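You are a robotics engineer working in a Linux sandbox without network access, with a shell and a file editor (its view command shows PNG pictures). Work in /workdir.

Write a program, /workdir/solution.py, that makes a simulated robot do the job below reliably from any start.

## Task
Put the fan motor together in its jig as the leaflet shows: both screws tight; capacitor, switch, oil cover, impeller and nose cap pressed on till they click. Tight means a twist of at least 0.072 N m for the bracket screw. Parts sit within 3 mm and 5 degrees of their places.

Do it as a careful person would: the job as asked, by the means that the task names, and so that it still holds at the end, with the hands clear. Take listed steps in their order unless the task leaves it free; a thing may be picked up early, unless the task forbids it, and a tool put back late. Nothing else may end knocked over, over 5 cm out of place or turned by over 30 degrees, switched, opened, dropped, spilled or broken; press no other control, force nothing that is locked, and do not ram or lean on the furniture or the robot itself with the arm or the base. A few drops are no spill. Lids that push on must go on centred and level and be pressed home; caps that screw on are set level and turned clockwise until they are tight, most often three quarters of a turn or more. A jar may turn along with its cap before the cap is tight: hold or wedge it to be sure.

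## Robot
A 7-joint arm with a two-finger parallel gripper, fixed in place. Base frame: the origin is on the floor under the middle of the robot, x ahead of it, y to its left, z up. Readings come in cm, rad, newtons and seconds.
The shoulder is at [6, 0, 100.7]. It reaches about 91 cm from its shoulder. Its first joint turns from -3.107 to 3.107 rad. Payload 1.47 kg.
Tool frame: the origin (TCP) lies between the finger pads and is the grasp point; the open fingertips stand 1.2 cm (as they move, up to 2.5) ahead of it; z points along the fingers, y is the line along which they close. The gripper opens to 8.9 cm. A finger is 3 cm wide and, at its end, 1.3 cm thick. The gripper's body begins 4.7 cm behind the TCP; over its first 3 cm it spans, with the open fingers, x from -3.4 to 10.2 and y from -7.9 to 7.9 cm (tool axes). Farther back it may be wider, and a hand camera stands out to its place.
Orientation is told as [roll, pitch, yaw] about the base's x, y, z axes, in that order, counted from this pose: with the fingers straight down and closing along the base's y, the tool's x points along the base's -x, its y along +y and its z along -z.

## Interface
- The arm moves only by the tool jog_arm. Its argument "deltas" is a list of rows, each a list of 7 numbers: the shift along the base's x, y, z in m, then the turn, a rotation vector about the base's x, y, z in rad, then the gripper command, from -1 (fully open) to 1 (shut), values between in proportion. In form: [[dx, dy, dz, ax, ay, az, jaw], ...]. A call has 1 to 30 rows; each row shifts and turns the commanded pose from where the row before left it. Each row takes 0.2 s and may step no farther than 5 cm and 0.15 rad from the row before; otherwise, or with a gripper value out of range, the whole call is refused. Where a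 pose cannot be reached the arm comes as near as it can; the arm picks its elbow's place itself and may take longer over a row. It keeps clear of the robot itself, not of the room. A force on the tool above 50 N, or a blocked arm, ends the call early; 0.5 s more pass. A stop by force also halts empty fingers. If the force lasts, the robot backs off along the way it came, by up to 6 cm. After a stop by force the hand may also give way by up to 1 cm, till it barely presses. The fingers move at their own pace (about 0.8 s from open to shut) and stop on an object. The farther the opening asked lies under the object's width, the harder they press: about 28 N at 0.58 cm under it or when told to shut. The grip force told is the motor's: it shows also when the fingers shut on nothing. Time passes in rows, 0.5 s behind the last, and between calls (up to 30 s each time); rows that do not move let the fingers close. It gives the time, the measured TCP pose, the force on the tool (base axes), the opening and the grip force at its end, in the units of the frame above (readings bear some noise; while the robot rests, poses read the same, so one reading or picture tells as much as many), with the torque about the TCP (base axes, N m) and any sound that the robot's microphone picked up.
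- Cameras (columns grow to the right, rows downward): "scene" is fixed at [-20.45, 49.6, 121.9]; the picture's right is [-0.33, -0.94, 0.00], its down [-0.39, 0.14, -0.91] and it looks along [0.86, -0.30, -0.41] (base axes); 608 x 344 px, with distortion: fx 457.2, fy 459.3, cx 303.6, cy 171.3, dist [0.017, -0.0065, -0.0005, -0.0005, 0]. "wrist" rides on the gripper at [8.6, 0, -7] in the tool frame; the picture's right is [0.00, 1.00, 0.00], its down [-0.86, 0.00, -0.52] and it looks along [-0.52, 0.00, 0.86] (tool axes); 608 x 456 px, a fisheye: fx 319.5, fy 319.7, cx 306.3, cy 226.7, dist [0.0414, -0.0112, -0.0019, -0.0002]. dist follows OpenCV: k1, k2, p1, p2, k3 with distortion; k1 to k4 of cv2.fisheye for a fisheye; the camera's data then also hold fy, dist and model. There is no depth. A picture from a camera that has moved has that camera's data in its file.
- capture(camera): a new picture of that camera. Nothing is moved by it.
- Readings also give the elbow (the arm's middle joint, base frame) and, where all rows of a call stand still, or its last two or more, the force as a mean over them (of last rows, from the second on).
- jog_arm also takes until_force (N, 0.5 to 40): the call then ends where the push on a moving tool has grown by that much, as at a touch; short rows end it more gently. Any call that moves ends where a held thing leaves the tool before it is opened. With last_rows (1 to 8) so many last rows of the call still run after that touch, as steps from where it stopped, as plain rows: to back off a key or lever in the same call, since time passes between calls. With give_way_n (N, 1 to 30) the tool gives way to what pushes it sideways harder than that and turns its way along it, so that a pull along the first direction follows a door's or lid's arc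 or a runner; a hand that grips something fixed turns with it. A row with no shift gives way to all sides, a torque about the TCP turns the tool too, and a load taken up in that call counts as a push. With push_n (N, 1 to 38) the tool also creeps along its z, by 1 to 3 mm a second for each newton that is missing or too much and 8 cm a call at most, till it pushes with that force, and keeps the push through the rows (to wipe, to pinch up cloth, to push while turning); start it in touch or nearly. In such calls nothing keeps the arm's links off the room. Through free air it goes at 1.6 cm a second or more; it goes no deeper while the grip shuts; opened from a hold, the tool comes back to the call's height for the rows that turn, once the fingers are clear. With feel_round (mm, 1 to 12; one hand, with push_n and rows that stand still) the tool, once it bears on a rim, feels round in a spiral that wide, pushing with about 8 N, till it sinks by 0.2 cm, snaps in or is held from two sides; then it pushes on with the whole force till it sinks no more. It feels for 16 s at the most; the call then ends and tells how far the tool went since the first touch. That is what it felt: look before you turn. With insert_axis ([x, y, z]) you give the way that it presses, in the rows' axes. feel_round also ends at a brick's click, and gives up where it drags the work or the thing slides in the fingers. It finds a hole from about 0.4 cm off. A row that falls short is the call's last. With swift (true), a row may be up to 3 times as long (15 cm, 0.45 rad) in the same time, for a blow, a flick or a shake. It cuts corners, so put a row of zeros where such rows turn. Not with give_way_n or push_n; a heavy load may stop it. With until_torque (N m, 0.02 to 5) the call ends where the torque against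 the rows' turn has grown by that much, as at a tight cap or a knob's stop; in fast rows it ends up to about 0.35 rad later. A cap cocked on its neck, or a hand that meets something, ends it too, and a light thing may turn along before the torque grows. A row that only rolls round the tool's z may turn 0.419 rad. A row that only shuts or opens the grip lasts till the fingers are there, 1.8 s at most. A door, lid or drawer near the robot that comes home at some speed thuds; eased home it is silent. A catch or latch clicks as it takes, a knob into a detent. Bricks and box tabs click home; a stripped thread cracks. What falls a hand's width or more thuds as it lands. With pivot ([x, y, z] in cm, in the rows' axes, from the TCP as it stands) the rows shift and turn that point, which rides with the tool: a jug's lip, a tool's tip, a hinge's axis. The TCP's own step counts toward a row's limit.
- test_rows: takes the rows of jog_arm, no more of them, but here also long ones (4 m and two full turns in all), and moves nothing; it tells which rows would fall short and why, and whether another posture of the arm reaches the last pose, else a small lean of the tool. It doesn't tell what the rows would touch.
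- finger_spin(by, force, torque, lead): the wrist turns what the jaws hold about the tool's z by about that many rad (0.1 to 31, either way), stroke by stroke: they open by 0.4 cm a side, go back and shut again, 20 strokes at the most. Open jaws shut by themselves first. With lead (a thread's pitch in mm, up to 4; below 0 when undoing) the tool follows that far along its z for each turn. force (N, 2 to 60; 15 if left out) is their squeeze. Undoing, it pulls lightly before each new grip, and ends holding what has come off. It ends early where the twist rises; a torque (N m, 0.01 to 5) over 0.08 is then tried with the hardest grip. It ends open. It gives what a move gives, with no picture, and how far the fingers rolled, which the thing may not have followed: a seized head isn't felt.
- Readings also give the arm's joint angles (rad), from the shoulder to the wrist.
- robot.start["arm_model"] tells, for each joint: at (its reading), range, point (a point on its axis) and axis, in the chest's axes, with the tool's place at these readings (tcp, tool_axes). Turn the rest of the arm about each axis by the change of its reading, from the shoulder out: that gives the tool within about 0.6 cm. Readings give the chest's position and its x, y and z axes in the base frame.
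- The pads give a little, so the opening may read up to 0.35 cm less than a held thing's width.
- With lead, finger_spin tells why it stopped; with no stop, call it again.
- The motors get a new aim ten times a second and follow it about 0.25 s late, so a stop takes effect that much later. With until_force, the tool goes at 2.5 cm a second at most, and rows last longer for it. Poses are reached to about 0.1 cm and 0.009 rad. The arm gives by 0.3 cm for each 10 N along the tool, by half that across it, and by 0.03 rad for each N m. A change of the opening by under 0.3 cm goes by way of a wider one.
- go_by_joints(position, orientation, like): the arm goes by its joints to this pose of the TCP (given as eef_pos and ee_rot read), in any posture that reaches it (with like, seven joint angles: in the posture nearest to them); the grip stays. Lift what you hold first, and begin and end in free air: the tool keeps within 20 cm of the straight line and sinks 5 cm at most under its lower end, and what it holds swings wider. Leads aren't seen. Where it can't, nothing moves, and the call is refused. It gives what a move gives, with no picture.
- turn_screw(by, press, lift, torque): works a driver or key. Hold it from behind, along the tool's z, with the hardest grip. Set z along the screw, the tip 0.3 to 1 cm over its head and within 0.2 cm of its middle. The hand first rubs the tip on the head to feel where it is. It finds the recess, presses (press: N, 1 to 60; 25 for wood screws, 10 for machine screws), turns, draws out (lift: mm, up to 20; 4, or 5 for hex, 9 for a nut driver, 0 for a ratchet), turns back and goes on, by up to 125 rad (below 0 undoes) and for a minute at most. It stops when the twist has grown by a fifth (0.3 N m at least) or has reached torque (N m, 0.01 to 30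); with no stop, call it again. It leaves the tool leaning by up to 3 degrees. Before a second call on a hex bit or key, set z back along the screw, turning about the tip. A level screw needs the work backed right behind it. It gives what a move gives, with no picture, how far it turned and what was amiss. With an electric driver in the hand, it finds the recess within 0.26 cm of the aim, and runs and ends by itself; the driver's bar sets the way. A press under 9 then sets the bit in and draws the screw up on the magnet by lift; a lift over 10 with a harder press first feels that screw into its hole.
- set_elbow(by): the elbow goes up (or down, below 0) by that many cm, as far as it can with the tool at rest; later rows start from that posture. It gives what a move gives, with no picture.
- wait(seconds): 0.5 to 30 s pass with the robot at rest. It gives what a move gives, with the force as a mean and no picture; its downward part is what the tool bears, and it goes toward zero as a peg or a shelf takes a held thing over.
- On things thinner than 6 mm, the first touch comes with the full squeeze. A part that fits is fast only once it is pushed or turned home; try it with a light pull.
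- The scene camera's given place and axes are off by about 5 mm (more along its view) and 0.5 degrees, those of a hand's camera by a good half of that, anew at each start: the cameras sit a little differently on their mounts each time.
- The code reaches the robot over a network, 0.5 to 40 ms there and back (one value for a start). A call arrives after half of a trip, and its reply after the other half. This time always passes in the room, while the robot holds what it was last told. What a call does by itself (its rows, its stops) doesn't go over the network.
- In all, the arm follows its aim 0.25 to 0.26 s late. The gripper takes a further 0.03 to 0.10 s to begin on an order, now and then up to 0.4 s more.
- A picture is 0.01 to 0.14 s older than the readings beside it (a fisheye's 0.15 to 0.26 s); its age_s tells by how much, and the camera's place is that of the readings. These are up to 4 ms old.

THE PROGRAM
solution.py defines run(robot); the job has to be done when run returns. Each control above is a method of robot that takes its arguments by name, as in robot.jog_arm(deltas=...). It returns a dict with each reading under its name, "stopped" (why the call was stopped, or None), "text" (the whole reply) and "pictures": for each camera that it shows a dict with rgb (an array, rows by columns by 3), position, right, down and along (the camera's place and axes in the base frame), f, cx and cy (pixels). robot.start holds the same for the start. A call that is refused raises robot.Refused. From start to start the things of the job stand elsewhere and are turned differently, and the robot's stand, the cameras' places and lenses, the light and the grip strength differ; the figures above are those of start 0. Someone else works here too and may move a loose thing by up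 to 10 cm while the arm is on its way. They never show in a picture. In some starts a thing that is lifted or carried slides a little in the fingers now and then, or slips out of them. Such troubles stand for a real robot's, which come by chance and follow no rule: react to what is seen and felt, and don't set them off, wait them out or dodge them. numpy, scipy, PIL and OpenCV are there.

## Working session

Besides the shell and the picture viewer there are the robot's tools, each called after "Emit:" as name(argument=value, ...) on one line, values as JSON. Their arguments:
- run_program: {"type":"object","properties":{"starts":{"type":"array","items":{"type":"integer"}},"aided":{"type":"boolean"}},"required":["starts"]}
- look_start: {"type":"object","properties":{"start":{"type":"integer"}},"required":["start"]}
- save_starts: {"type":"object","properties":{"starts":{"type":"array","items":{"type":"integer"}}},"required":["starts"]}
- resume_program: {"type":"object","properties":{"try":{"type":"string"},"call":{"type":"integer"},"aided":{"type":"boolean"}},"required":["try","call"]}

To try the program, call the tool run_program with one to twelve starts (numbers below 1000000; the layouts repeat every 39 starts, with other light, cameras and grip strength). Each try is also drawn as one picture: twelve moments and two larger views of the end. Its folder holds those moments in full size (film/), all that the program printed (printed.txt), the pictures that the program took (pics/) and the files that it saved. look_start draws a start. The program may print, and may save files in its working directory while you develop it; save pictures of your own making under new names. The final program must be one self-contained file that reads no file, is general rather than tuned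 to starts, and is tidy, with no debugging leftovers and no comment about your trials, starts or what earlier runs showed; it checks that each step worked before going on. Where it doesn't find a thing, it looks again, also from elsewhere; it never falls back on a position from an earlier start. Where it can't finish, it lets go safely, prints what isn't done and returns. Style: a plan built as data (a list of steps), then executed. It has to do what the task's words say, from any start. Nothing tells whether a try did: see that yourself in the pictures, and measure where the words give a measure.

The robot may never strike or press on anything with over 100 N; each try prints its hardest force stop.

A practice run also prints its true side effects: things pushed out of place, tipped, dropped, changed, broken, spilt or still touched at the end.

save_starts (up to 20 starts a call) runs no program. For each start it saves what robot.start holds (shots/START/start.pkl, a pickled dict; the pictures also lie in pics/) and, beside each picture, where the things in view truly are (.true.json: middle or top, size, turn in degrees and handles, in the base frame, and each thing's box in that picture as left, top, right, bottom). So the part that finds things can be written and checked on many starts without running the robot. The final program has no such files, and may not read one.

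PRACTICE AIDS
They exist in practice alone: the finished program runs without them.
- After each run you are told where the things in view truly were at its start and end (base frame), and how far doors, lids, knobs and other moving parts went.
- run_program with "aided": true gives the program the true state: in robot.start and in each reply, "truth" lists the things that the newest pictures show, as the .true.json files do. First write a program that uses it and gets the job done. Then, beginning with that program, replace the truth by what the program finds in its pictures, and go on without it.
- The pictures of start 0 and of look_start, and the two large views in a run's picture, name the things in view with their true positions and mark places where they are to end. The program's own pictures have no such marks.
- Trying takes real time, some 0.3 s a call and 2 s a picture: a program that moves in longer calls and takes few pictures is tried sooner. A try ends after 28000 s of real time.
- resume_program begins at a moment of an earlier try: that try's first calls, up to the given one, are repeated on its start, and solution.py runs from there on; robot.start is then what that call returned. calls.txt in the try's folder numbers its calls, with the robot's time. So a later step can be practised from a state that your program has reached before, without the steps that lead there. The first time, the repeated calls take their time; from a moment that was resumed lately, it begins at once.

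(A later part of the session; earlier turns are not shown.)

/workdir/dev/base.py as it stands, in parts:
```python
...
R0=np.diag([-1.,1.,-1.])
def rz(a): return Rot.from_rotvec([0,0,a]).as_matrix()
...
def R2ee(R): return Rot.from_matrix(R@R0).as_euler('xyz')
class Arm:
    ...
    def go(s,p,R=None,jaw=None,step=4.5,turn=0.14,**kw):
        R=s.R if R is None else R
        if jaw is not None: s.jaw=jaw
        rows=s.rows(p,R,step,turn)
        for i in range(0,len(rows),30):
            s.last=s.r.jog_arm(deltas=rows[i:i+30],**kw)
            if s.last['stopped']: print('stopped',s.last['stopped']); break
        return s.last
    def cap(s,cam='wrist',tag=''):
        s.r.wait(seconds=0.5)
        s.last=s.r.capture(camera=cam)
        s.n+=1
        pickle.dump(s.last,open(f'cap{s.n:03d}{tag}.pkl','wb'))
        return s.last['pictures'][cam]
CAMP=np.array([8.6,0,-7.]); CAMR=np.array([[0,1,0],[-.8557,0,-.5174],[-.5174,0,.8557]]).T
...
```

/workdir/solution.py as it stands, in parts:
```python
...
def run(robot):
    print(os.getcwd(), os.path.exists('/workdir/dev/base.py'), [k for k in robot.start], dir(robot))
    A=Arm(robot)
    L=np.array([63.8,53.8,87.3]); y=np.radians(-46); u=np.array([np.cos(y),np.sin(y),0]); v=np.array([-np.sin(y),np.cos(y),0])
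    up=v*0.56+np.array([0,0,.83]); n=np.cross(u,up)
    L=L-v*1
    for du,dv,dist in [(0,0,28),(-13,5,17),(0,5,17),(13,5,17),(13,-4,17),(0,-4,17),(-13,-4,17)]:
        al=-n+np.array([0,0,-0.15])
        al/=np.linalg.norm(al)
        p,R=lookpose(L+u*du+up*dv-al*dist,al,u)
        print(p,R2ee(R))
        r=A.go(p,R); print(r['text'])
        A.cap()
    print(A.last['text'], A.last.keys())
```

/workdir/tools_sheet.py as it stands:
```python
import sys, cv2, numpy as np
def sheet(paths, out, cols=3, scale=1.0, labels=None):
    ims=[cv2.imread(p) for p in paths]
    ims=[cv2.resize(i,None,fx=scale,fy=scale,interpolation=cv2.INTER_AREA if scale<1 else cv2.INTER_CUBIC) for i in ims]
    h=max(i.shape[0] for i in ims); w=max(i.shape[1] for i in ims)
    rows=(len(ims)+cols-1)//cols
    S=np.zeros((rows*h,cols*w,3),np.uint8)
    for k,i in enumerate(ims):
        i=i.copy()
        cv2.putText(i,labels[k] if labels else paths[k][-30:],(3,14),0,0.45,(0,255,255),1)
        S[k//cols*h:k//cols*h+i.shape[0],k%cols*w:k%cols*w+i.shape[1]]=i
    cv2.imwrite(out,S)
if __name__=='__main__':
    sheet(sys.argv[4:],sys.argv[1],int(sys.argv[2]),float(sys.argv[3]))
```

```bash
cd /workdir; ls -R runs/004_start3 | head -40; cat runs/004_start3/calls.txt; python3 -c "
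import pickle
d=pickle.load(open('runs/004_start3/cap001.pkl','rb')); print(d.keys(), d['text'], {k:v for k,v in d['pictures']['wrist'].items() if k!='rgb'})"
python3 - <<'E'
import re
s=open('dev/base.py').read()
s=s.replace("""        s.r.wait(seconds=0.5)
        s.last=s.r.capture(camera=cam)
        s.n+=1
        pickle.dump(s.last,open(f'cap{s.n:03d}{tag}.pkl','wb'))
        return s.last['pictures'][cam]""","""        s.last=s.r.wait(seconds=0.5)
        c=s.r.capture(camera=cam)
        s.n+=1
        pickle.dump({**s.last,**c},open(f'cap{s.n:03d}{tag}.pkl','wb'))
        return c['pictures'][cam]""")
old=open('solution.py').read()
open('dev/base.py','w').write(s)
open('solution.py','w').write(s+old[old.index('def run'):].replace('print(os.getcwd()','#'))
E
```

```text
runs/004_start3:
calls.txt
cap001.pkl
film
film.png
pics
printed.txt
solution.py

runs/004_start3/film:
00_0s.png
01_0s.png
02_0s.png
03_6s.png
04_6s.png
05_6s.png
06_6s.png
07_6s.png
08_6s.png
09_6s.png
10_6s.png
11_6s.png

runs/004_start3/pics:
000_scene.json
000_scene.png
000_wrist.json
000_wrist.png
004_wrist.json
004_wrist.png
1 4.5 s jog_arm
2 5.5 s wait
3 5.6 s capture
dict_keys(['stopped', 'text', 'taken', 'truth', 'pictures']) taken {'position': array([ 47.86,  38.08, 105.78]), 'right': array([ 0.7059, -0.7084,  0.0012]), 'down': array([-0.4599, -0.4596, -0.7597]), 'along': array([ 0.5387,  0.5358, -0.6502]), 'f': 319.5, 'cx': 306.3, 'cy': 226.7, 'fy': 319.7, 'dist': array([ 0.0414, -0.0112, -0.0019, -0.0002]), 'model': 'fisheye', 'age_s': 0.236}
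```

Emit:
run_program(starts=[3], aided=true)

```text
start 3: the program ran to its end; ended at 19 s after 21 calls; force stops 0; side effects: none; picture: runs/005_start3/film.png
truly, at the start (base frame, cm): motor foot bracket middle [17.2, 47.7, 76.8], turned 44.0 degrees; plain bush middle [29.6, 41.0, 74.8], turned -93.0 degrees; wound stator middle [32.5, 52.1, 75.8], turned -18.0 degrees; rotor middle [47.1, 28.0, 79.3], turned 175.0 degrees; shaft spacer middle [46.1, 13.2, 74.5], turned 61.0 degrees; motor top bracket middle [38.8, 58.9, 74.6], turned 121.0 degrees; flanged bush middle [55.9, 13.9, 74.8], turned 103.0 degrees; run capacitor middle [51.7, 33.0, 74.7], turned 50.0 degrees; bracket screw middle [45.1, 51.7, 75.0], turned 1.0 degrees; speed switch middle [48.4, 18.5, 74.7], turned 45.0 degrees; oil cover middle [66.8, 21.5, 74.6], turned -51.0 degrees; fan impeller middle [48.7, 44.0, 75.1], turned -45.0 degrees; nose cap middle [41.8, 15.9, 75.0], turned 18.0 degrees; green cross screwdriver middle [64.5, 31.6, 75.5], turned -45.0 degrees; leaflet middle [63.8, 53.8, 87.3], turned -46.0 degrees
truly, at the end (base frame, cm): motor foot bracket middle [17.2, 47.7, 76.8], turned 44.0 degrees; plain bush middle [29.6, 41.0, 74.8], turned -93.0 degrees; wound stator middle [32.5, 52.1, 75.8], turned -18.0 degrees; rotor middle [46.2, 29.4, 79.2], turned 178.0 degrees; shaft spacer middle [46.1, 13.2, 74.5], turned 61.0 degrees; motor top bracket middle [38.8, 58.9, 74.6], turned 121.0 degrees; flanged bush middle [55.9, 13.9, 74.8], turned 103.0 degrees; run capacitor middle [51.7, 33.0, 74.7], turned 50.0 degrees; bracket screw middle [45.1, 51.7, 75.0], turned 1.0 degrees; speed switch middle [48.4, 18.5, 74.7], turned 45.0 degrees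; fan impeller middle [48.7, 44.0, 75.1], turned -45.0 degrees; nose cap middle [41.8, 15.9, 75.0], turned 18.0 degrees; leaflet middle [63.8, 53.8, 87.3], turned -46.0 degrees; green cross screwdriver middle [64.5, 31.6, 75.5], turned -45.0 degrees; blade fuse middle [26.0, 66.6, 76.1], turned -45.0 degrees; protection card middle [22.2, 62.7, 76.3], turned -45.0 degrees
[[1.0, -0.0001, 0.0], [0.0001, 1.0, 0.0], [0.0, 0.0, 1.0]]
[65.16625114 37.04724671 85.40461942] [ 8.88178420e-16  1.40699556e+00 -2.37364778e+00]
time: 13.2
eef_pos: [65.07, 37.27, 85.49]
ee_rot: [0.007, 1.408, -2.361]
wrist_force: [-0.6, -0.1, -0.5]
ft_torque: [-0.03, 0.03, 0.01]
gripper_width: 8.87
finger_force: 0.0
joint angles: [1.169, 0.808, -0.731, 1.957, 2.883, 0.995, -2.515]
elbow: [18.51, 20.79, 117.99]
joints allow a turn about the tool's z of: [6.283, -1.047]
chest position: [0.01, 0.01, 100.69]
chest axes: [[1.0, 0.0, 0.0], [0.0, 1.0, 0.0], [0.0, 0.0, 1.0]]
[56.13569233 46.39866411 85.40461942] [ 8.88178420e-16  1.40699556e+00 -2.37364778e+00]
time: 15.8
eef_pos: [57.03, 45.59, 85.29]
ee_rot: [-0.022, 1.403, -2.393]
wrist_force: [-0.6, -1.0, 0.3]
ft_torque: [-0.01, 0.02, -0.02]
gripper_width: 8.87
finger_force: 0.0
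joint angles: [0.784, 0.599, -0.072, 1.991, 3.072, 0.855, -3.06]
elbow: [21.08, 14.49, 122.27]
out of reach, approached as far as the arm can: row 3 (row 3: joint 5, 7 at its end (1 is at the shoulder); short by 1.2 cm and 0.017 rad)
joints allow a turn about the tool's z of: [6.283, -0.175]
chest position: [0.01, 0.01, 100.69]
chest axes: [[1.0, 0.0, 0.0], [0.0, 1.0, 0.0], [0.0, 0.0, 1.0]]
[47.10513351 55.75008152 85.40461942] [ 8.88178420e-16  1.40699556e+00 -2.37364778e+00]
time: 17.6
eef_pos: [56.41, 46.28, 85.25]
ee_rot: [-0.026, 1.403, -2.377]
wrist_force: [-0.3, 0.2, 0.6]
ft_torque: [0.02, 0.02, 0.0]
gripper_width: 8.87
finger_force: 0.1
joint angles: [0.791, 0.599, -0.066, 1.993, 3.063, 0.855, -3.056]
elbow: [20.94, 14.48, 121.92]
out of reach, approached as far as the arm can: row 1 (row 1: joint 5, 7 at its end (1 is at the shoulder); short by 2.5 cm and 0.017 rad)
joints allow a turn about the tool's z of: [6.283, -0.175]
chest position: [0.01, 0.01, 100.69]
chest axes: [[1.0, 0.0, 0.0], [0.0, 1.0, 0.0], [0.0, 0.0, 1.0]]
time: 18.7
eef_pos: [56.4, 46.29, 85.28]
ee_rot: [-0.026, 1.403, -2.379]
wrist_force: [0.1, 0.3, -0.5]
mean force: [0.05, 0.04, -0.1]
ft_torque: [0.01, 0.0, -0.01]
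gripper_width: 8.87
finger_force: 0.1
joint angles: [0.791, 0.599, -0.066, 1.993, 3.061, 0.855, -3.056]
elbow: [20.77, 14.57, 122.04]
chest position: [0.01, 0.01, 100.69]
chest axes: [[1.0, 0.0, 0.0], [0.0, 1.0, 0.0], [0.0, 0.0, 1.0]] dict_keys(['stopped', 'text', 'time', 'eef_pos', 'ee_rot', 'wrist_force', 'mean force', 'ft_torque', 'gripper_width', 'finger_force', 'joint angles', 'elbow', 'chest position', 'chest axes', 'truth', 'pictures'])
```

```bash
cd /workdir; ls runs/005_start3/pics; python3 tools_sheet.py tmp/a.png 2 1.6 $(ls runs/005_start3/pics/*wrist.png | tail -n +2 | head -4); python3 tools_sheet.py tmp/b.png 2 1.6 $(ls runs/005_start3/pics/*wrist.png | tail -n +6 | head -4)
```

```text
000_scene.json
000_scene.png
000_wrist.json
000_wrist.png
004_wrist.json
004_wrist.png
007_wrist.json
007_wrist.png
010_wrist.json
010_wrist.png
014_wrist.json
014_wrist.png
017_wrist.json
017_wrist.png
021_wrist.json
021_wrist.png
024_wrist.json
024_wrist.png
```

View /workdir/tmp/a.png

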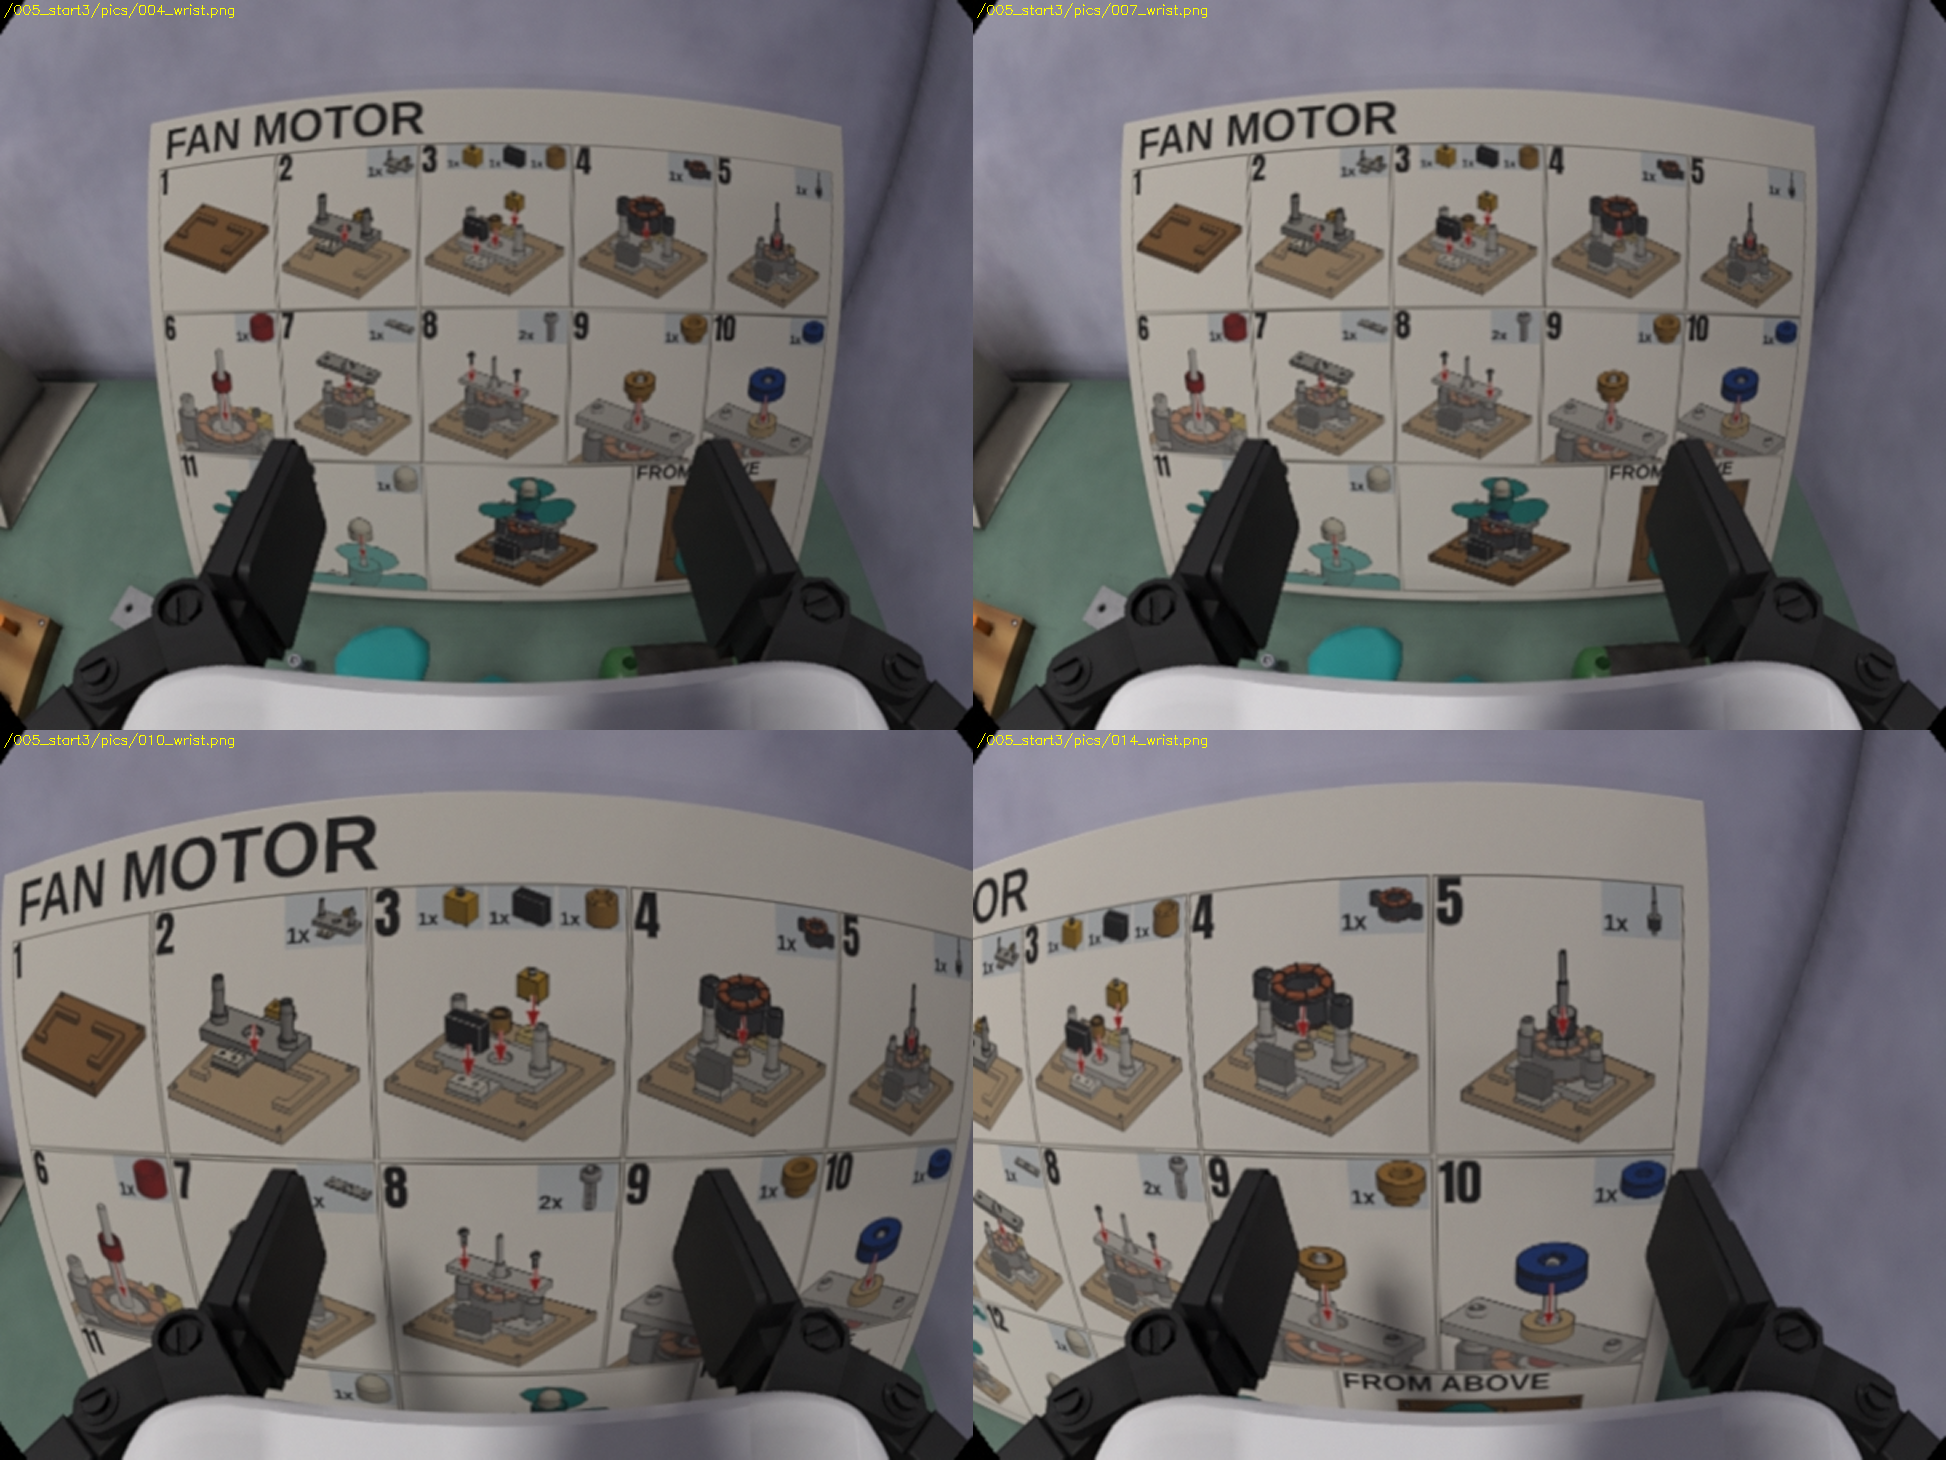

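View /workdir/tmp/b.png

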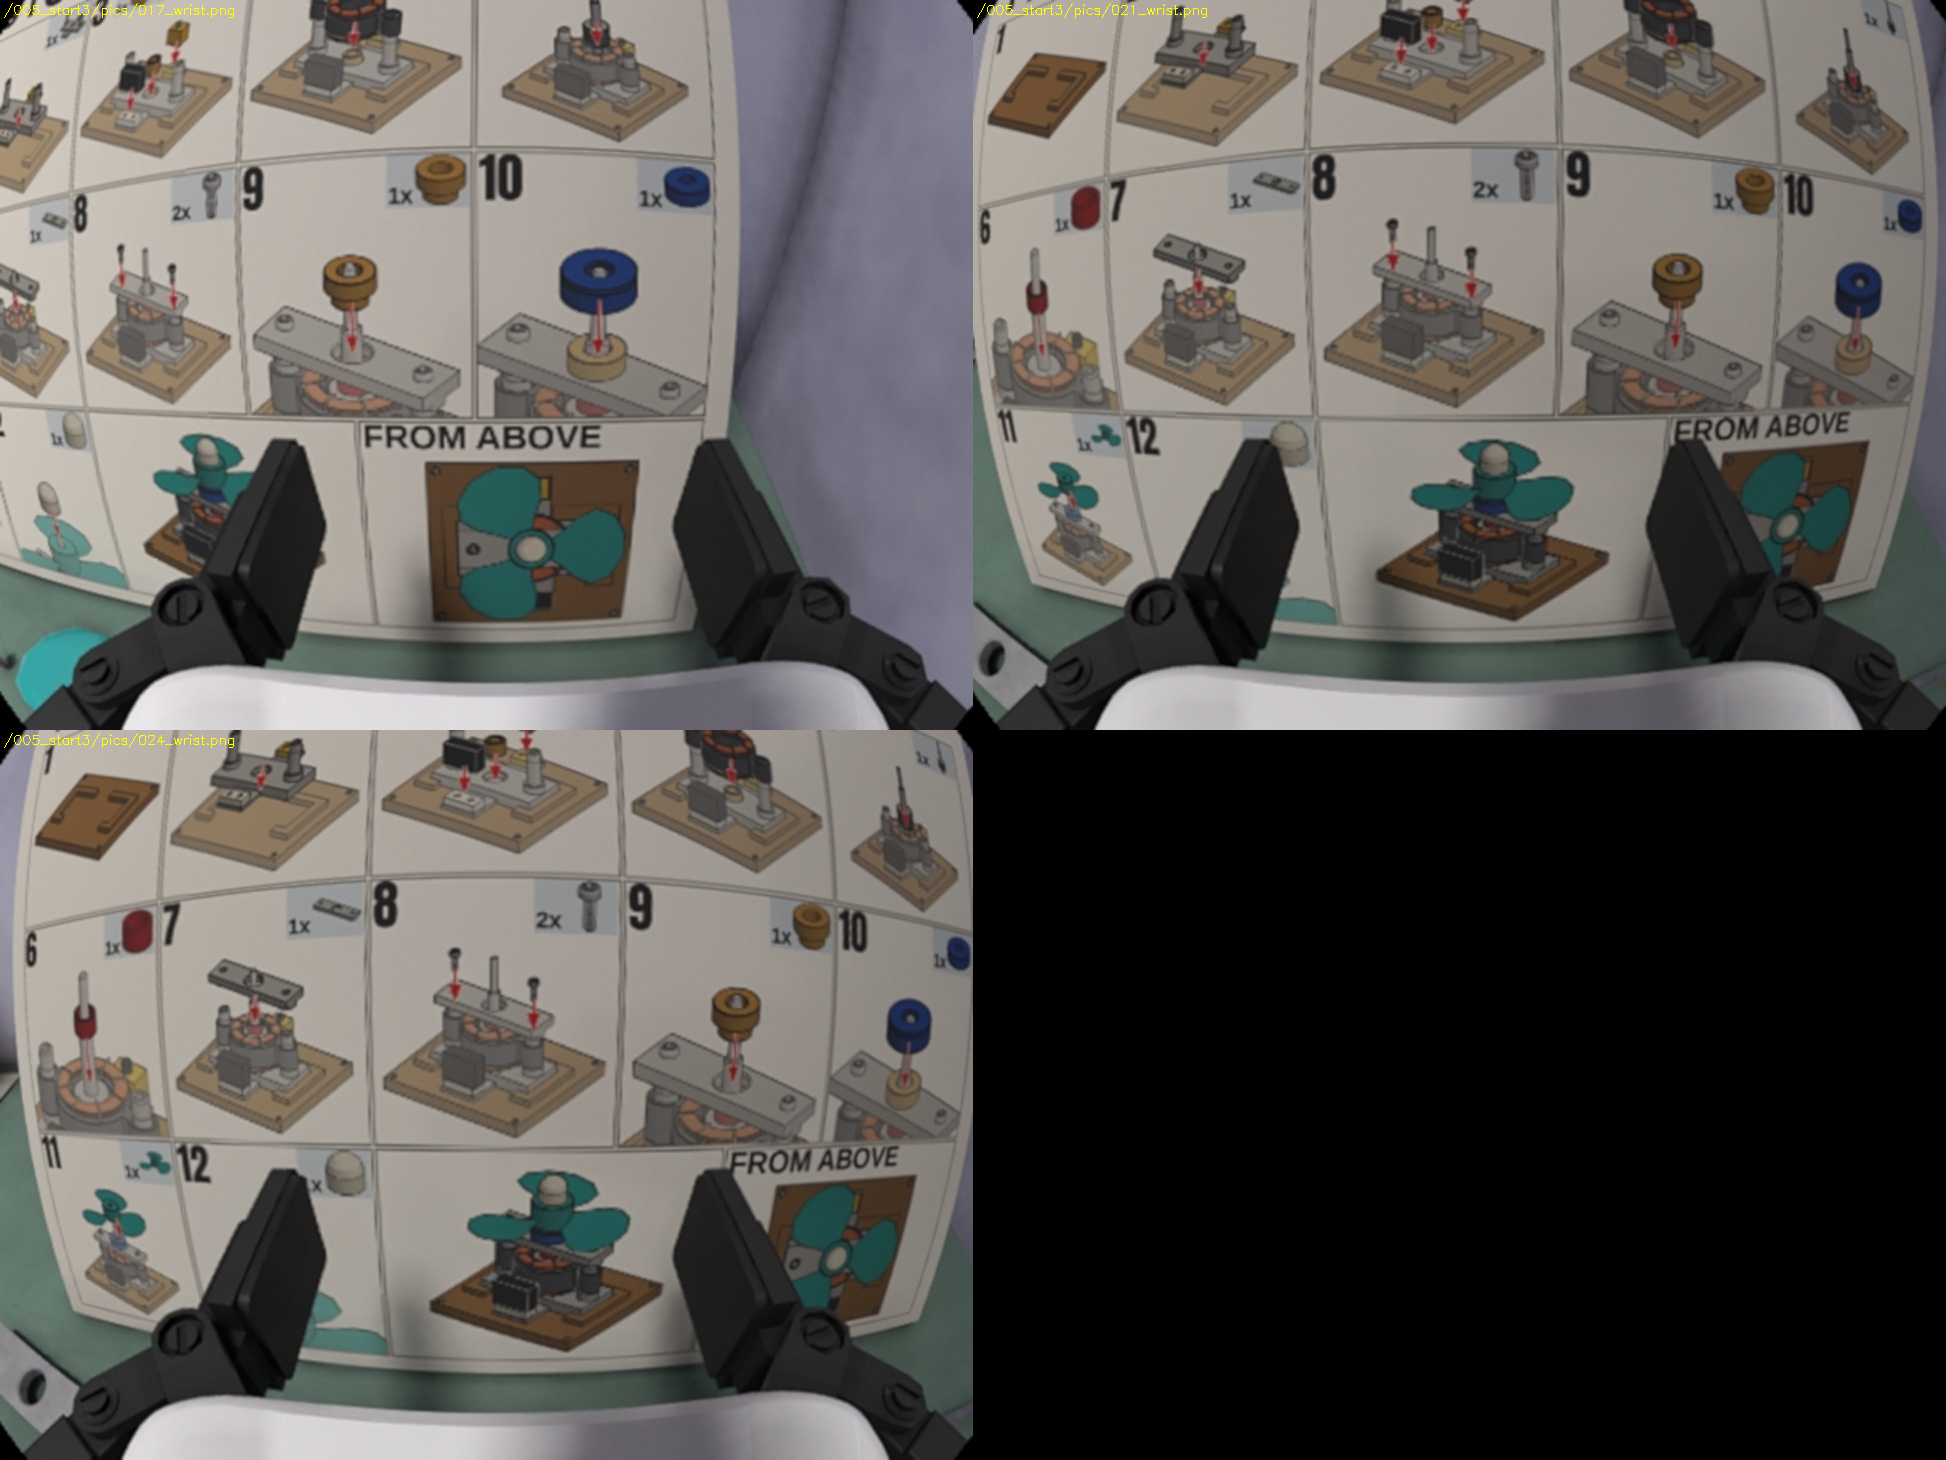

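View /workdir/runs/005_start3/film.png

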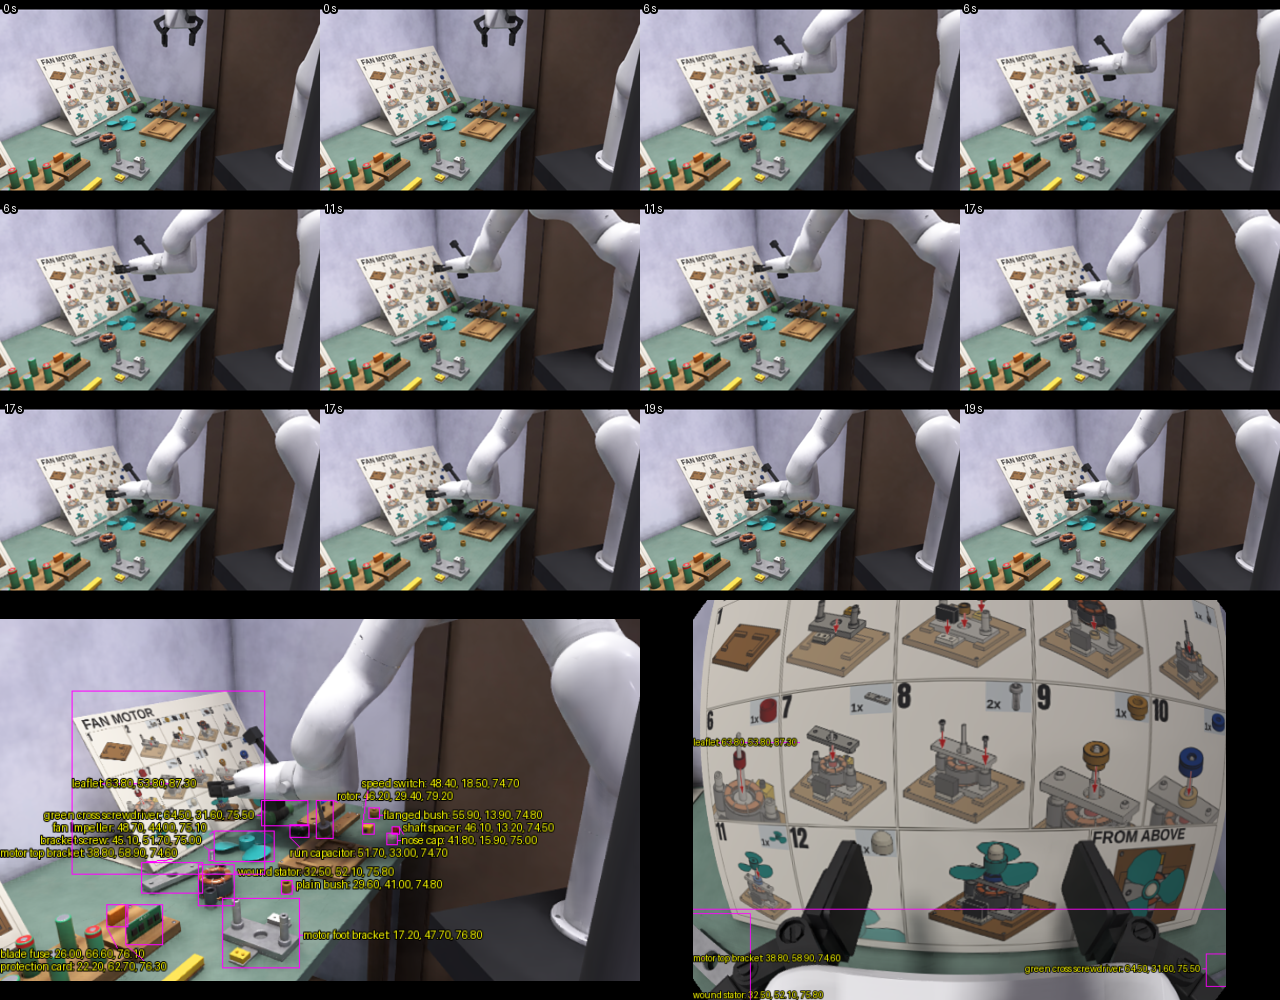

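```bash
cd /workdir; cat dev/base.py > solution.py; cat >> solution.py <<'E'
def run(robot):
    A=Arm(robot)
    T={}
    for t in robot.start['truth']: T[t['name']]=t
    c=np.array([45.,33.,105.])
    A.go([A.p[0],A.p[1],105])
    def down(y): return rz(y)@R0
    az=np.arctan2(c[1],c[0]-6)
    y0=az+np.pi
    A.last=robot.go_by_joints(position=list(c),orientation=list(R2ee(down(y0))),like=[az,0,0,1.8,0,1.5,0]); print(A.last['text'])
    A.cap()
    for dy,dx in [(0,(-10,12)),(0,(8,-10)),(1.5,(0,0)),(-1.5,(0,0))]:
        A.go(c+[dx[0],dx[1],-5],down(y0+dy)); A.cap()
        for t in A.last['truth']: print(t)
    L=[T[n]['centre'] for n in T if n not in('leaflet',)]+[[42,29,75],[57,23,76]]
    N=[n for n in T if n not in('leaflet',)]+['jig','holder']
    for n,p in zip(N,L):
        p=np.array(p)
        az=np.arctan2(p[1],p[0]-6)
        for dy in (-1.4,0,1.4):
            R=down(az+np.pi+dy)
            q=p+R[:,0]*(0.5); q[2]=88
            near=np.hypot(*(p[:2]-np.array(T['rotor']['centre'][:2])))<9
            A.go(q,R,jaw=-1)
            if not near:
                q[2]=max(p[2]+5,81.5) if 'foot' not in n else 83
                A.go(q,R)
            A.cap(tag='_'+n.replace(' ','_'))
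            q[2]=88; A.go(q,R)
E
```

```text
(no output)
```

Emit:
run_program(starts=[3], aided=true)

```text
start 3: the program ran to its end; ended at 278 s after 247 calls; force stops 0; side effects: pressed on room door with the arm or base; picture: runs/006_start3/film.png
truly, at the start (base frame, cm): motor foot bracket middle [17.2, 47.7, 76.8], turned 44.0 degrees; plain bush middle [29.6, 41.0, 74.8], turned -93.0 degrees; wound stator middle [32.5, 52.1, 75.8], turned -18.0 degrees; rotor middle [47.1, 28.0, 79.3], turned 175.0 degrees; shaft spacer middle [46.1, 13.2, 74.5], turned 61.0 degrees; motor top bracket middle [38.8, 58.9, 74.6], turned 121.0 degrees; flanged bush middle [55.9, 13.9, 74.8], turned 103.0 degrees; run capacitor middle [51.7, 33.0, 74.7], turned 50.0 degrees; bracket screw middle [45.1, 51.7, 75.0], turned 1.0 degrees; speed switch middle [48.4, 18.5, 74.7], turned 45.0 degrees; oil cover middle [66.8, 21.5, 74.6], turned -51.0 degrees; fan impeller middle [48.7, 44.0, 75.1], turned -45.0 degrees; nose cap middle [41.8, 15.9, 75.0], turned 18.0 degrees; green cross screwdriver middle [64.5, 31.6, 75.5], turned -45.0 degrees; leaflet middle [63.8, 53.8, 87.3], turned -46.0 degrees
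truly, at the end (base frame, cm): motor foot bracket middle [17.2, 47.7, 76.8], turned 44.0 degrees; plain bush middle [29.6, 41.0, 74.8], turned -93.0 degrees; wound stator middle [32.5, 52.1, 75.8], turned -18.0 degrees; rotor middle [51.6, 28.7, 76.6], turned 92.0 degrees; shaft spacer middle [46.1, 13.2, 74.5], turned 61.0 degrees; motor top bracket middle [38.8, 58.9, 74.6], turned 121.0 degrees; flanged bush middle [55.9, 13.9, 74.8], turned 103.0 degrees; run capacitor middle [51.7, 33.0, 74.7], turned 50.0 degrees; bracket screw middle [45.1, 51.7, 75.0], turned 1.0 degrees; bracket screw middle [62.1, 14.0, 75.0], turned 152.0 degrees; speed switch middle [48.4, 18.5, 74.7], turned 45.0 degrees; oil cover middle [66.8, 21.5, 74.6], turned -51.0 degrees; fan impeller middle [48.7, 44.0, 75.1], turned -45.0 degrees; nose cap middle [41.8, 15.9, 75.0], turned 18.0 degrees; green cross screwdriver middle [64.5, 31.6, 75.5], turned -45.0 degrees; leaflet middle [63.8, 53.8, 87.3], turned -46.0 degrees
on something outside); the commanded pose is now the measured one
stopped stopped in row 2: the arm was blocked (upper arm on something outside); the commanded pose is now the measured one
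stopped stopped in row 2: the arm was blocked (upper arm on something outside); the commanded pose is now the measured one
stopped stopped in row 2: the arm was blocked (upper arm on something outside); the commanded pose is now the measured one
stopped stopped in row 2: the arm was blocked (upper arm on something outside); the commanded pose is now the measured one
stopped stopped in row 4: the arm was blocked (forearm on something outside); the commanded pose is now the measured one
stopped stopped in row 2: the arm was blocked (forearm on something outside); the commanded pose is now the measured one
stopped stopped in row 4: the arm was blocked (forearm on something outside); the commanded pose is now the measured one
stopped stopped in row 9: the arm was blocked (forearm on something outside); the commanded pose is now the measured one
stopped stopped in row 2: the arm was blocked (forearm on something outside); the commanded pose is now the measured one
stopped stopped in row 8: the arm was blocked (forearm on something outside); the commanded pose is now the measured one
stopped stopped in row 14: the arm was blocked (upper arm on something outside); the commanded pose is now the measured one
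stopped stopped in row 3: the arm was blocked; the commanded pose is now the measured one
stopped stopped in row 2: the arm was blocked (upper arm on something outside); the commanded pose is now the measured one
stopped stopped in row 3: the arm was blocked (upper arm on something outside); the commanded pose is now the measured one
stopped stopped in row 3: the arm was blocked (upper arm on something outside); the commanded pose is now the measured one
stopped stopped in row 3: the arm was blocked; the commanded pose is now the measured one
stopped stopped in row 2: the arm was blocked; the commanded pose is now the measured one
stopped stopped in row 2: the arm was blocked; the commanded pose is now the measured one
stopped stopped in row 3: the arm was blocked (forearm on something outside); the commanded pose is now the measured one
stopped stopped in row 4: the arm was blocked (forearm on something outside); the commanded pose is now the measured one
stopped stopped in row 2: the arm was blocked (forearm on something outside); the commanded pose is now the measured one
```

```bash
cd /workdir; cut -c1-250 runs/006_start3/printed.txt | grep -v "^{" | head -40; python3 - <<'E'
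import pickle,glob
for f in sorted(glob.glob('runs/006_start3/cap*.pkl')):
    d=pickle.load(open(f,'rb')); print(f[16:],d['eef_pos'],d['ee_rot'],d['joint angles'],d['elbow'])
E
```

```text
time: 4.2
eef_pos: [45.0, 32.99, 104.99]
ee_rot: [0.0, 0.0, -2.444]
wrist_force: [-0.6, 0.2, -0.8]
ft_torque: [-0.01, 0.01, -0.01]
gripper_width: 8.87
finger_force: 0.1
joint angles: [0.651, 0.108, 0.054, 1.674, -0.005, 1.36, 0.009]
elbow: [12.4, 5.15, 129.51]
chest position: [0.01, 0.01, 100.69]
chest axes: [[1.0, 0.0, 0.0], [0.0, 1.0, 0.0], [0.0, 0.0, 1.0]]
stopped stopped in row 16: the arm was blocked (forearm on something outside); the commanded pose is now the measured one
stopped stopped in row 5: the arm was blocked (forearm on something outside); the commanded pose is now the measured one
stopped stopped in row 4: the arm was blocked (upper arm on something outside); the commanded pose is now the measured one
stopped stopped in row 2: the arm was blocked (upper arm on something outside); the commanded pose is now the measured one
stopped stopped in row 2: the arm was blocked (upper arm on something outside); the commanded pose is now the measured one
stopped stopped in row 2: the arm was blocked (upper arm on something outside); the commanded pose is now the measured one
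stopped stopped in row 2: the arm was blocked (upper arm on something outside); the commanded pose is now the measured one
stopped stopped in row 2: the arm was blocked (upper arm on something outside); the commanded pose is now the measured one
stopped stopped in row 2: the arm was blocked (upper arm on something outside); the commanded pose is now the measured one
stopped stopped in row 2: the arm was blocked (upper arm on something outside); the commanded pose is now the measured one
stopped stopped in row 2: the arm was blocked (upper arm on something outside); the commanded pose is now the measured one
stopped stopped in row 2: the arm was blocked (upper arm on something outside); the commanded pose is now the measured one
stopped stopped in row 14: the arm was blocked (forearm on something outside); the commanded pose is now the measured one
stopped stopped in row 2: the arm was blocked (forearm on something outside); the commanded pose is now the measured one
stopped stopped in row 2: the arm was blocked (forearm on something outside); the commanded pose is now the measured one
stopped stopped in row 3: the arm was blocked (forearm on something outside); the commanded pose is now the measured one
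stopped stopped in row 3: the arm was blocked; the commanded pose is now the measured one
stopped stopped in row 4: the arm was blocked (forearm on something outside); the commanded pose is now the measured one
stopped stopped in row 4: the arm was blocked (forearm on something outside); the commanded pose is now the measured one
stopped stopped in row 3: the arm was blocked (forearm on something outside); the commanded pose is now the measured one
stopped stopped in row 6: the arm was blocked; the commanded pose is now the measured one
stopped stopped in row 2: the arm was blocked (forearm on something outside); the commanded pose is now the measured one
stopped stopped in row 16: the arm was blocked (forearm on something outside); the commanded pose is now the measured one
stopped stopped in row 2: the arm was blocked (forearm on something outside); the commanded pose is now the measured one
stopped stopped in row 3: the arm was blocked; the commanded pose is now the measured one
stopped stopped in row 3: the arm was blocked; the commanded pose is now the measured one
stopped stopped in row 3: the arm was blocked; the commanded pose is now the measured one
stopped stopped in row 2: the arm was blocked (upper arm on something outside); the commanded pose is now the measured one
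stopped stopped in row 2: the arm was blocked (upper arm on something outside); the commanded pose is now the measured one
cap001.pkl [45.0, 32.98, 104.97] [0.0, 0.0, -2.442] [0.651, 0.108, 0.054, 1.674, -0.005, 1.36, 0.007] [12.4, 5.15, 129.51]
cap002.pkl [34.9, 45.0, 100.0] [0.0, 0.0, -2.442] [0.824, 0.204, 0.195, 1.698, -0.042, 1.243, 0.328] [12.75, 8.66, 128.52]
cap003.pkl [53.08, 23.21, 99.99] [0.0, 0.0, -2.435] [0.478, 0.164, -0.021, 1.745, 0.005, 1.232, -0.253] [14.69, 4.51, 128.55]
cap004.pkl [45.05, 33.0, 99.98] [0.002, 0.0, -0.935] [0.529, 0.119, 0.183, 1.806, -0.023, 1.216, -1.487] [12.73, 5.27, 129.24]
cap005.pkl [45.07, 32.81, 100.05] [-0.005, 0.002, 2.341] [0.635, 0.11, 0.068, 1.813, -0.01, 1.213, 1.508] [12.08, 5.19, 129.16]
cap006_motor_foot_bracket.pkl [17.86, 47.66, 82.97] [0.0, -0.003, 3.081] [1.087, 0.271, 0.246, 2.136, -0.093, 0.747, 1.454] [10.6, 11.78, 127.55]
cap007_motor_foot_bracket.pkl [17.27, 48.27, 83.03] [0.0, 0.002, -1.805] [0.962, 0.293, 0.393, 2.119, -0.162, 0.754, 0.119] [12.24, 12.22, 127.07]
cap008_motor_foot_bracket.pkl [16.84, 47.9, 83.01] [0.002, 0.0, -0.403] [0.813, 0.304, 0.553, 2.135, -0.23, 0.757, -1.225] [13.13, 11.45, 127.41]
cap009_plain_bush.pkl [30.07, 40.84, 81.51] [0.003, 0.002, 2.791] [0.798, 0.253, 0.244, 2.211, -0.098, 0.691, 1.461] [13.68, 9.67, 127.81]
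cap010_plain_bush.pkl [29.84, 41.42, 81.7] [-0.004, 0.002, -2.094] [0.773, 0.26, 0.278, 2.199, -0.106, 0.695, 0.077] [14.0, 9.68, 127.42]
cap011_plain_bush.pkl [28.89, 41.19, 81.43] [0.002, -0.002, -0.696] [0.67, 0.257, 0.398, 2.225, -0.161, 0.682, -1.264] [14.35, 9.08, 127.94]
cap012_wound_stator.pkl [33.13, 52.08, 81.43] [0.001, -0.005, 2.848] [1.045, 0.567, 0.051, 1.714, -0.03, 0.864, 1.401] [15.81, 17.84, 122.37]
cap013_wound_stator.pkl [32.58, 52.54, 81.59] [-0.003, -0.005, -2.037] [0.866, 0.59, 0.279, 1.7, -0.194, 0.885, 0.12] [18.29, 16.52, 122.56]
cap014_wound_stator.pkl [32.21, 52.67, 81.32] [0.0, 0.0, -0.642] [0.686, 0.637, 0.506, 1.7, -0.377, 0.904, -1.154] [20.7, 15.43, 121.39]
cap015_rotor.pkl [42.89, 34.7, 88.11] [-0.007, 0.0, 1.484] [-0.372, 1.518, 1.843, 1.918, -1.433, 1.808, -3.058] [34.97, -6.16, 103.84]
cap016_rotor.pkl [42.95, 34.62, 88.11] [-0.007, 0.0, 1.492] [-0.346, 1.609, 1.902, 1.916, -1.499, 1.897, -3.06] [35.06, -5.42, 101.36]
cap017_rotor.pkl [43.85, 31.99, 87.52] [-0.01, -0.007, -0.375] [-0.431, 1.585, 1.874, 1.955, -1.471, 1.869, -1.23] [34.79, -7.81, 101.76]
cap018_shaft_spacer.pkl [42.43, 30.79, 86.79] [-0.017, -0.002, -0.359] [-0.485, 1.576, 1.852, 2.025, -1.443, 1.841, -1.227] [34.32, -9.07, 102.18]
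cap019_shaft_spacer.pkl [41.63, 31.02, 86.11] [-0.026, 0.023, -0.377] [-0.487, 1.571, 1.833, 2.03, -1.421, 1.82, -1.201] [34.3, -9.11, 102.0]
cap020_shaft_spacer.pkl [40.31, 31.29, 85.44] [-0.035, 0.042, -0.433] [-0.49, 1.569, 1.813, 2.053, -1.4, 1.798, -1.124] [34.18, -9.08, 101.94]
cap021_motor_top_bracket.pkl [39.33, 58.64, 81.53] [-0.003, 0.0, 2.801] [0.436, 1.445, 1.539, 1.098, -1.445, 1.597, 1.876] [29.96, 17.27, 103.84]
cap022_motor_top_bracket.pkl [39.08, 59.38, 81.35] [0.002, 0.004, -2.081] [0.471, 1.471, 1.573, 1.058, -1.487, 1.62, 0.469] [29.77, 17.96, 103.5]
cap023_motor_top_bracket.pkl [38.41, 59.4, 81.54] [-0.002, -0.002, -0.676] [0.473, 1.484, 1.6, 1.068, -1.51, 1.642, -0.922] [29.43, 18.05, 103.6]
cap024_flanged_bush.pkl [47.17, 33.16, 87.49] [-0.005, 0.002, 0.977] [-0.394, 1.501, 1.81, 1.829, -1.443, 1.787, -2.662] [34.72, -6.56, 103.64]
cap025_flanged_bush.pkl [45.55, 32.86, 87.01] [-0.009, 0.0, 1.368] [-0.414, 1.55, 1.834, 1.901, -1.473, 1.815, -3.009] [34.68, -7.25, 103.05]
cap026_flanged_bush.pkl [43.99, 32.16, 86.21] [-0.021, 0.009, 0.913] [-0.449, 1.52, 1.803, 1.963, -1.447, 1.784, -2.524] [34.4, -8.32, 103.28]
cap027_run_capacitor.pkl [46.79, 31.83, 86.83] [-0.014, 0.016, 1.294] [-0.431, 1.513, 1.808, 1.878, -1.454, 1.798, -2.971] [34.73, -7.56, 103.61]
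cap028_run_capacitor.pkl [46.36, 32.67, 86.93] [-0.019, 0.007, 1.405] [-0.363, 1.689, 1.93, 1.881, -1.597, 1.957, -3.06] [34.91, -5.61, 99.17]
cap029_run_capacitor.pkl [51.46, 33.39, 88.05] [0.003, 0.0, -1.115] [-0.276, 1.682, 1.976, 1.674, -1.651, 1.981, -0.668] [35.59, -3.39, 99.3]
cap030_bracket_screw.pkl [45.58, 51.44, 81.67] [-0.002, -0.002, 2.671] [0.236, 1.717, 1.929, 1.281, -1.822, 1.862, 1.923] [33.31, 11.72, 98.25]
cap031_bracket_screw.pkl [45.43, 52.16, 81.37] [-0.003, 0.002, -2.222] [0.25, 1.682, 1.88, 1.248, -1.778, 1.822, 0.534] [33.4, 12.06, 99.22]
cap032_bracket_screw.pkl [44.85, 52.01, 81.53] [-0.007, 0.003, -0.822] [0.236, 1.644, 1.827, 1.262, -1.716, 1.796, -0.846] [33.11, 11.62, 100.09]
cap033_speed_switch.pkl [45.62, 30.89, 87.15] [-0.003, 0.002, 1.213] [-0.426, 1.695, 1.936, 1.939, -1.562, 1.957, -2.864] [34.73, -7.77, 98.83]
cap034_speed_switch.pkl [43.96, 30.72, 86.73] [-0.003, 0.012, 1.447] [-0.45, 1.674, 1.909, 1.99, -1.531, 1.936, -3.058] [34.41, -8.3, 99.4]
cap035_speed_switch.pkl [43.46, 30.61, 86.14] [0.018, 0.021, 1.269] [-0.459, 1.67, 1.892, 1.99, -1.506, 1.92, -2.88] [34.48, -8.48, 99.45]
cap036_oil_cover.pkl [44.91, 31.03, 85.65] [0.019, 0.032, 1.356] [-0.436, 1.641, 1.864, 1.932, -1.508, 1.897, -2.998] [34.58, -7.94, 100.51]
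cap037_oil_cover.pkl [45.59, 30.79, 85.9] [0.014, 0.028, 1.403] [-0.426, 1.681, 1.897, 1.922, -1.546, 1.941, -3.06] [34.78, -7.49, 99.1]
cap038_oil_cover.pkl [45.98, 32.07, 84.92] [0.0, 0.036, 0.969] [-0.396, 1.653, 1.855, 1.881, -1.543, 1.897, -2.628] [34.96, -6.76, 99.76]
cap039_fan_impeller.pkl [47.68, 36.65, 86.11] [-0.002, 0.028, 1.375] [-0.236, 1.611, 1.864, 1.705, -1.573, 1.894, -3.054] [35.42, -2.36, 100.96]
cap040_fan_impeller.pkl [47.68, 36.65, 86.11] [-0.002, 0.028, 1.375] [-0.236, 1.611, 1.864, 1.705, -1.573, 1.894, -3.054] [35.42, -2.36, 100.96]
cap041_fan_impeller.pkl [48.38, 44.36, 81.5] [-0.002, 0.0, -0.936] [-0.021, 1.646, 1.794, 1.48, -1.669, 1.787, -0.766] [35.49, 4.32, 99.87]
cap042_nose_cap.pkl [43.46, 30.85, 87.17] [0.0, 0.002, 0.71] [-0.456, 1.669, 1.915, 2.0, -1.515, 1.923, -2.314] [34.46, -8.27, 99.7]
cap043_nose_cap.pkl [42.19, 31.07, 86.24] [0.021, 0.025, 0.92] [-0.459, 1.663, 1.887, 2.014, -1.485, 1.902, -2.503] [34.46, -8.27, 99.7]
cap044_nose_cap.pkl [40.66, 31.38, 85.36] [0.044, 0.047, 0.902] [-0.464, 1.658, 1.859, 2.033, -1.454, 1.876, -2.459] [34.53, -8.49, 99.74]
cap045_green_cross_screwdriver.pkl [47.85, 32.24, 84.94] [0.04, 0.025, 1.344] [-0.386, 1.62, 1.833, 1.805, -1.515, 1.857, -3.06] [35.01, -6.53, 100.52]
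cap046_green_cross_screwdriver.pkl [47.88, 32.25, 84.94] [0.044, 0.021, 1.346] [-0.382, 1.641, 1.848, 1.805, -1.529, 1.874, -3.061] [35.07, -6.11, 100.16]
cap047_green_cross_screwdriver.pkl [54.69, 33.34, 83.76] [0.009, 0.019, 0.068] [-0.297, 1.602, 1.796, 1.567, -1.581, 1.794, -1.941] [35.55, -3.54, 101.0]
cap048_jig.pkl [48.07, 33.53, 84.32] [0.01, 0.021, 0.818] [-0.368, 1.588, 1.792, 1.796, -1.517, 1.801, -2.525] [34.83, -5.62, 101.28]
cap049_jig.pkl [46.01, 31.7, 85.75] [0.01, 0.014, 1.396] [-0.394, 1.716, 1.918, 1.902, -1.588, 1.957, -3.058] [34.8, -6.52, 98.14]
cap050_jig.pkl [42.2, 30.75, 86.75] [-0.005, 0.015, -0.278] [-0.407, 1.824, 2.004, 2.032, -1.602, 2.066, -1.297] [34.31, -7.04, 95.29]
cap051_holder.pkl [42.87, 30.56, 85.99] [-0.007, 0.024, -0.178] [-0.41, 1.84, 1.997, 2.018, -1.62, 2.068, -1.421] [34.27, -7.0, 94.75]
cap052_holder.pkl [44.11, 30.19, 85.41] [-0.019, 0.035, -0.161] [-0.445, 1.749, 1.923, 1.977, -1.562, 1.979, -1.471] [34.84, -8.01, 97.16]
cap053_holder.pkl [44.16, 31.47, 84.14] [-0.037, 0.019, -0.457] [-0.422, 1.709, 1.868, 1.953, -1.559, 1.923, -1.168] [34.81, -7.27, 98.21]
```

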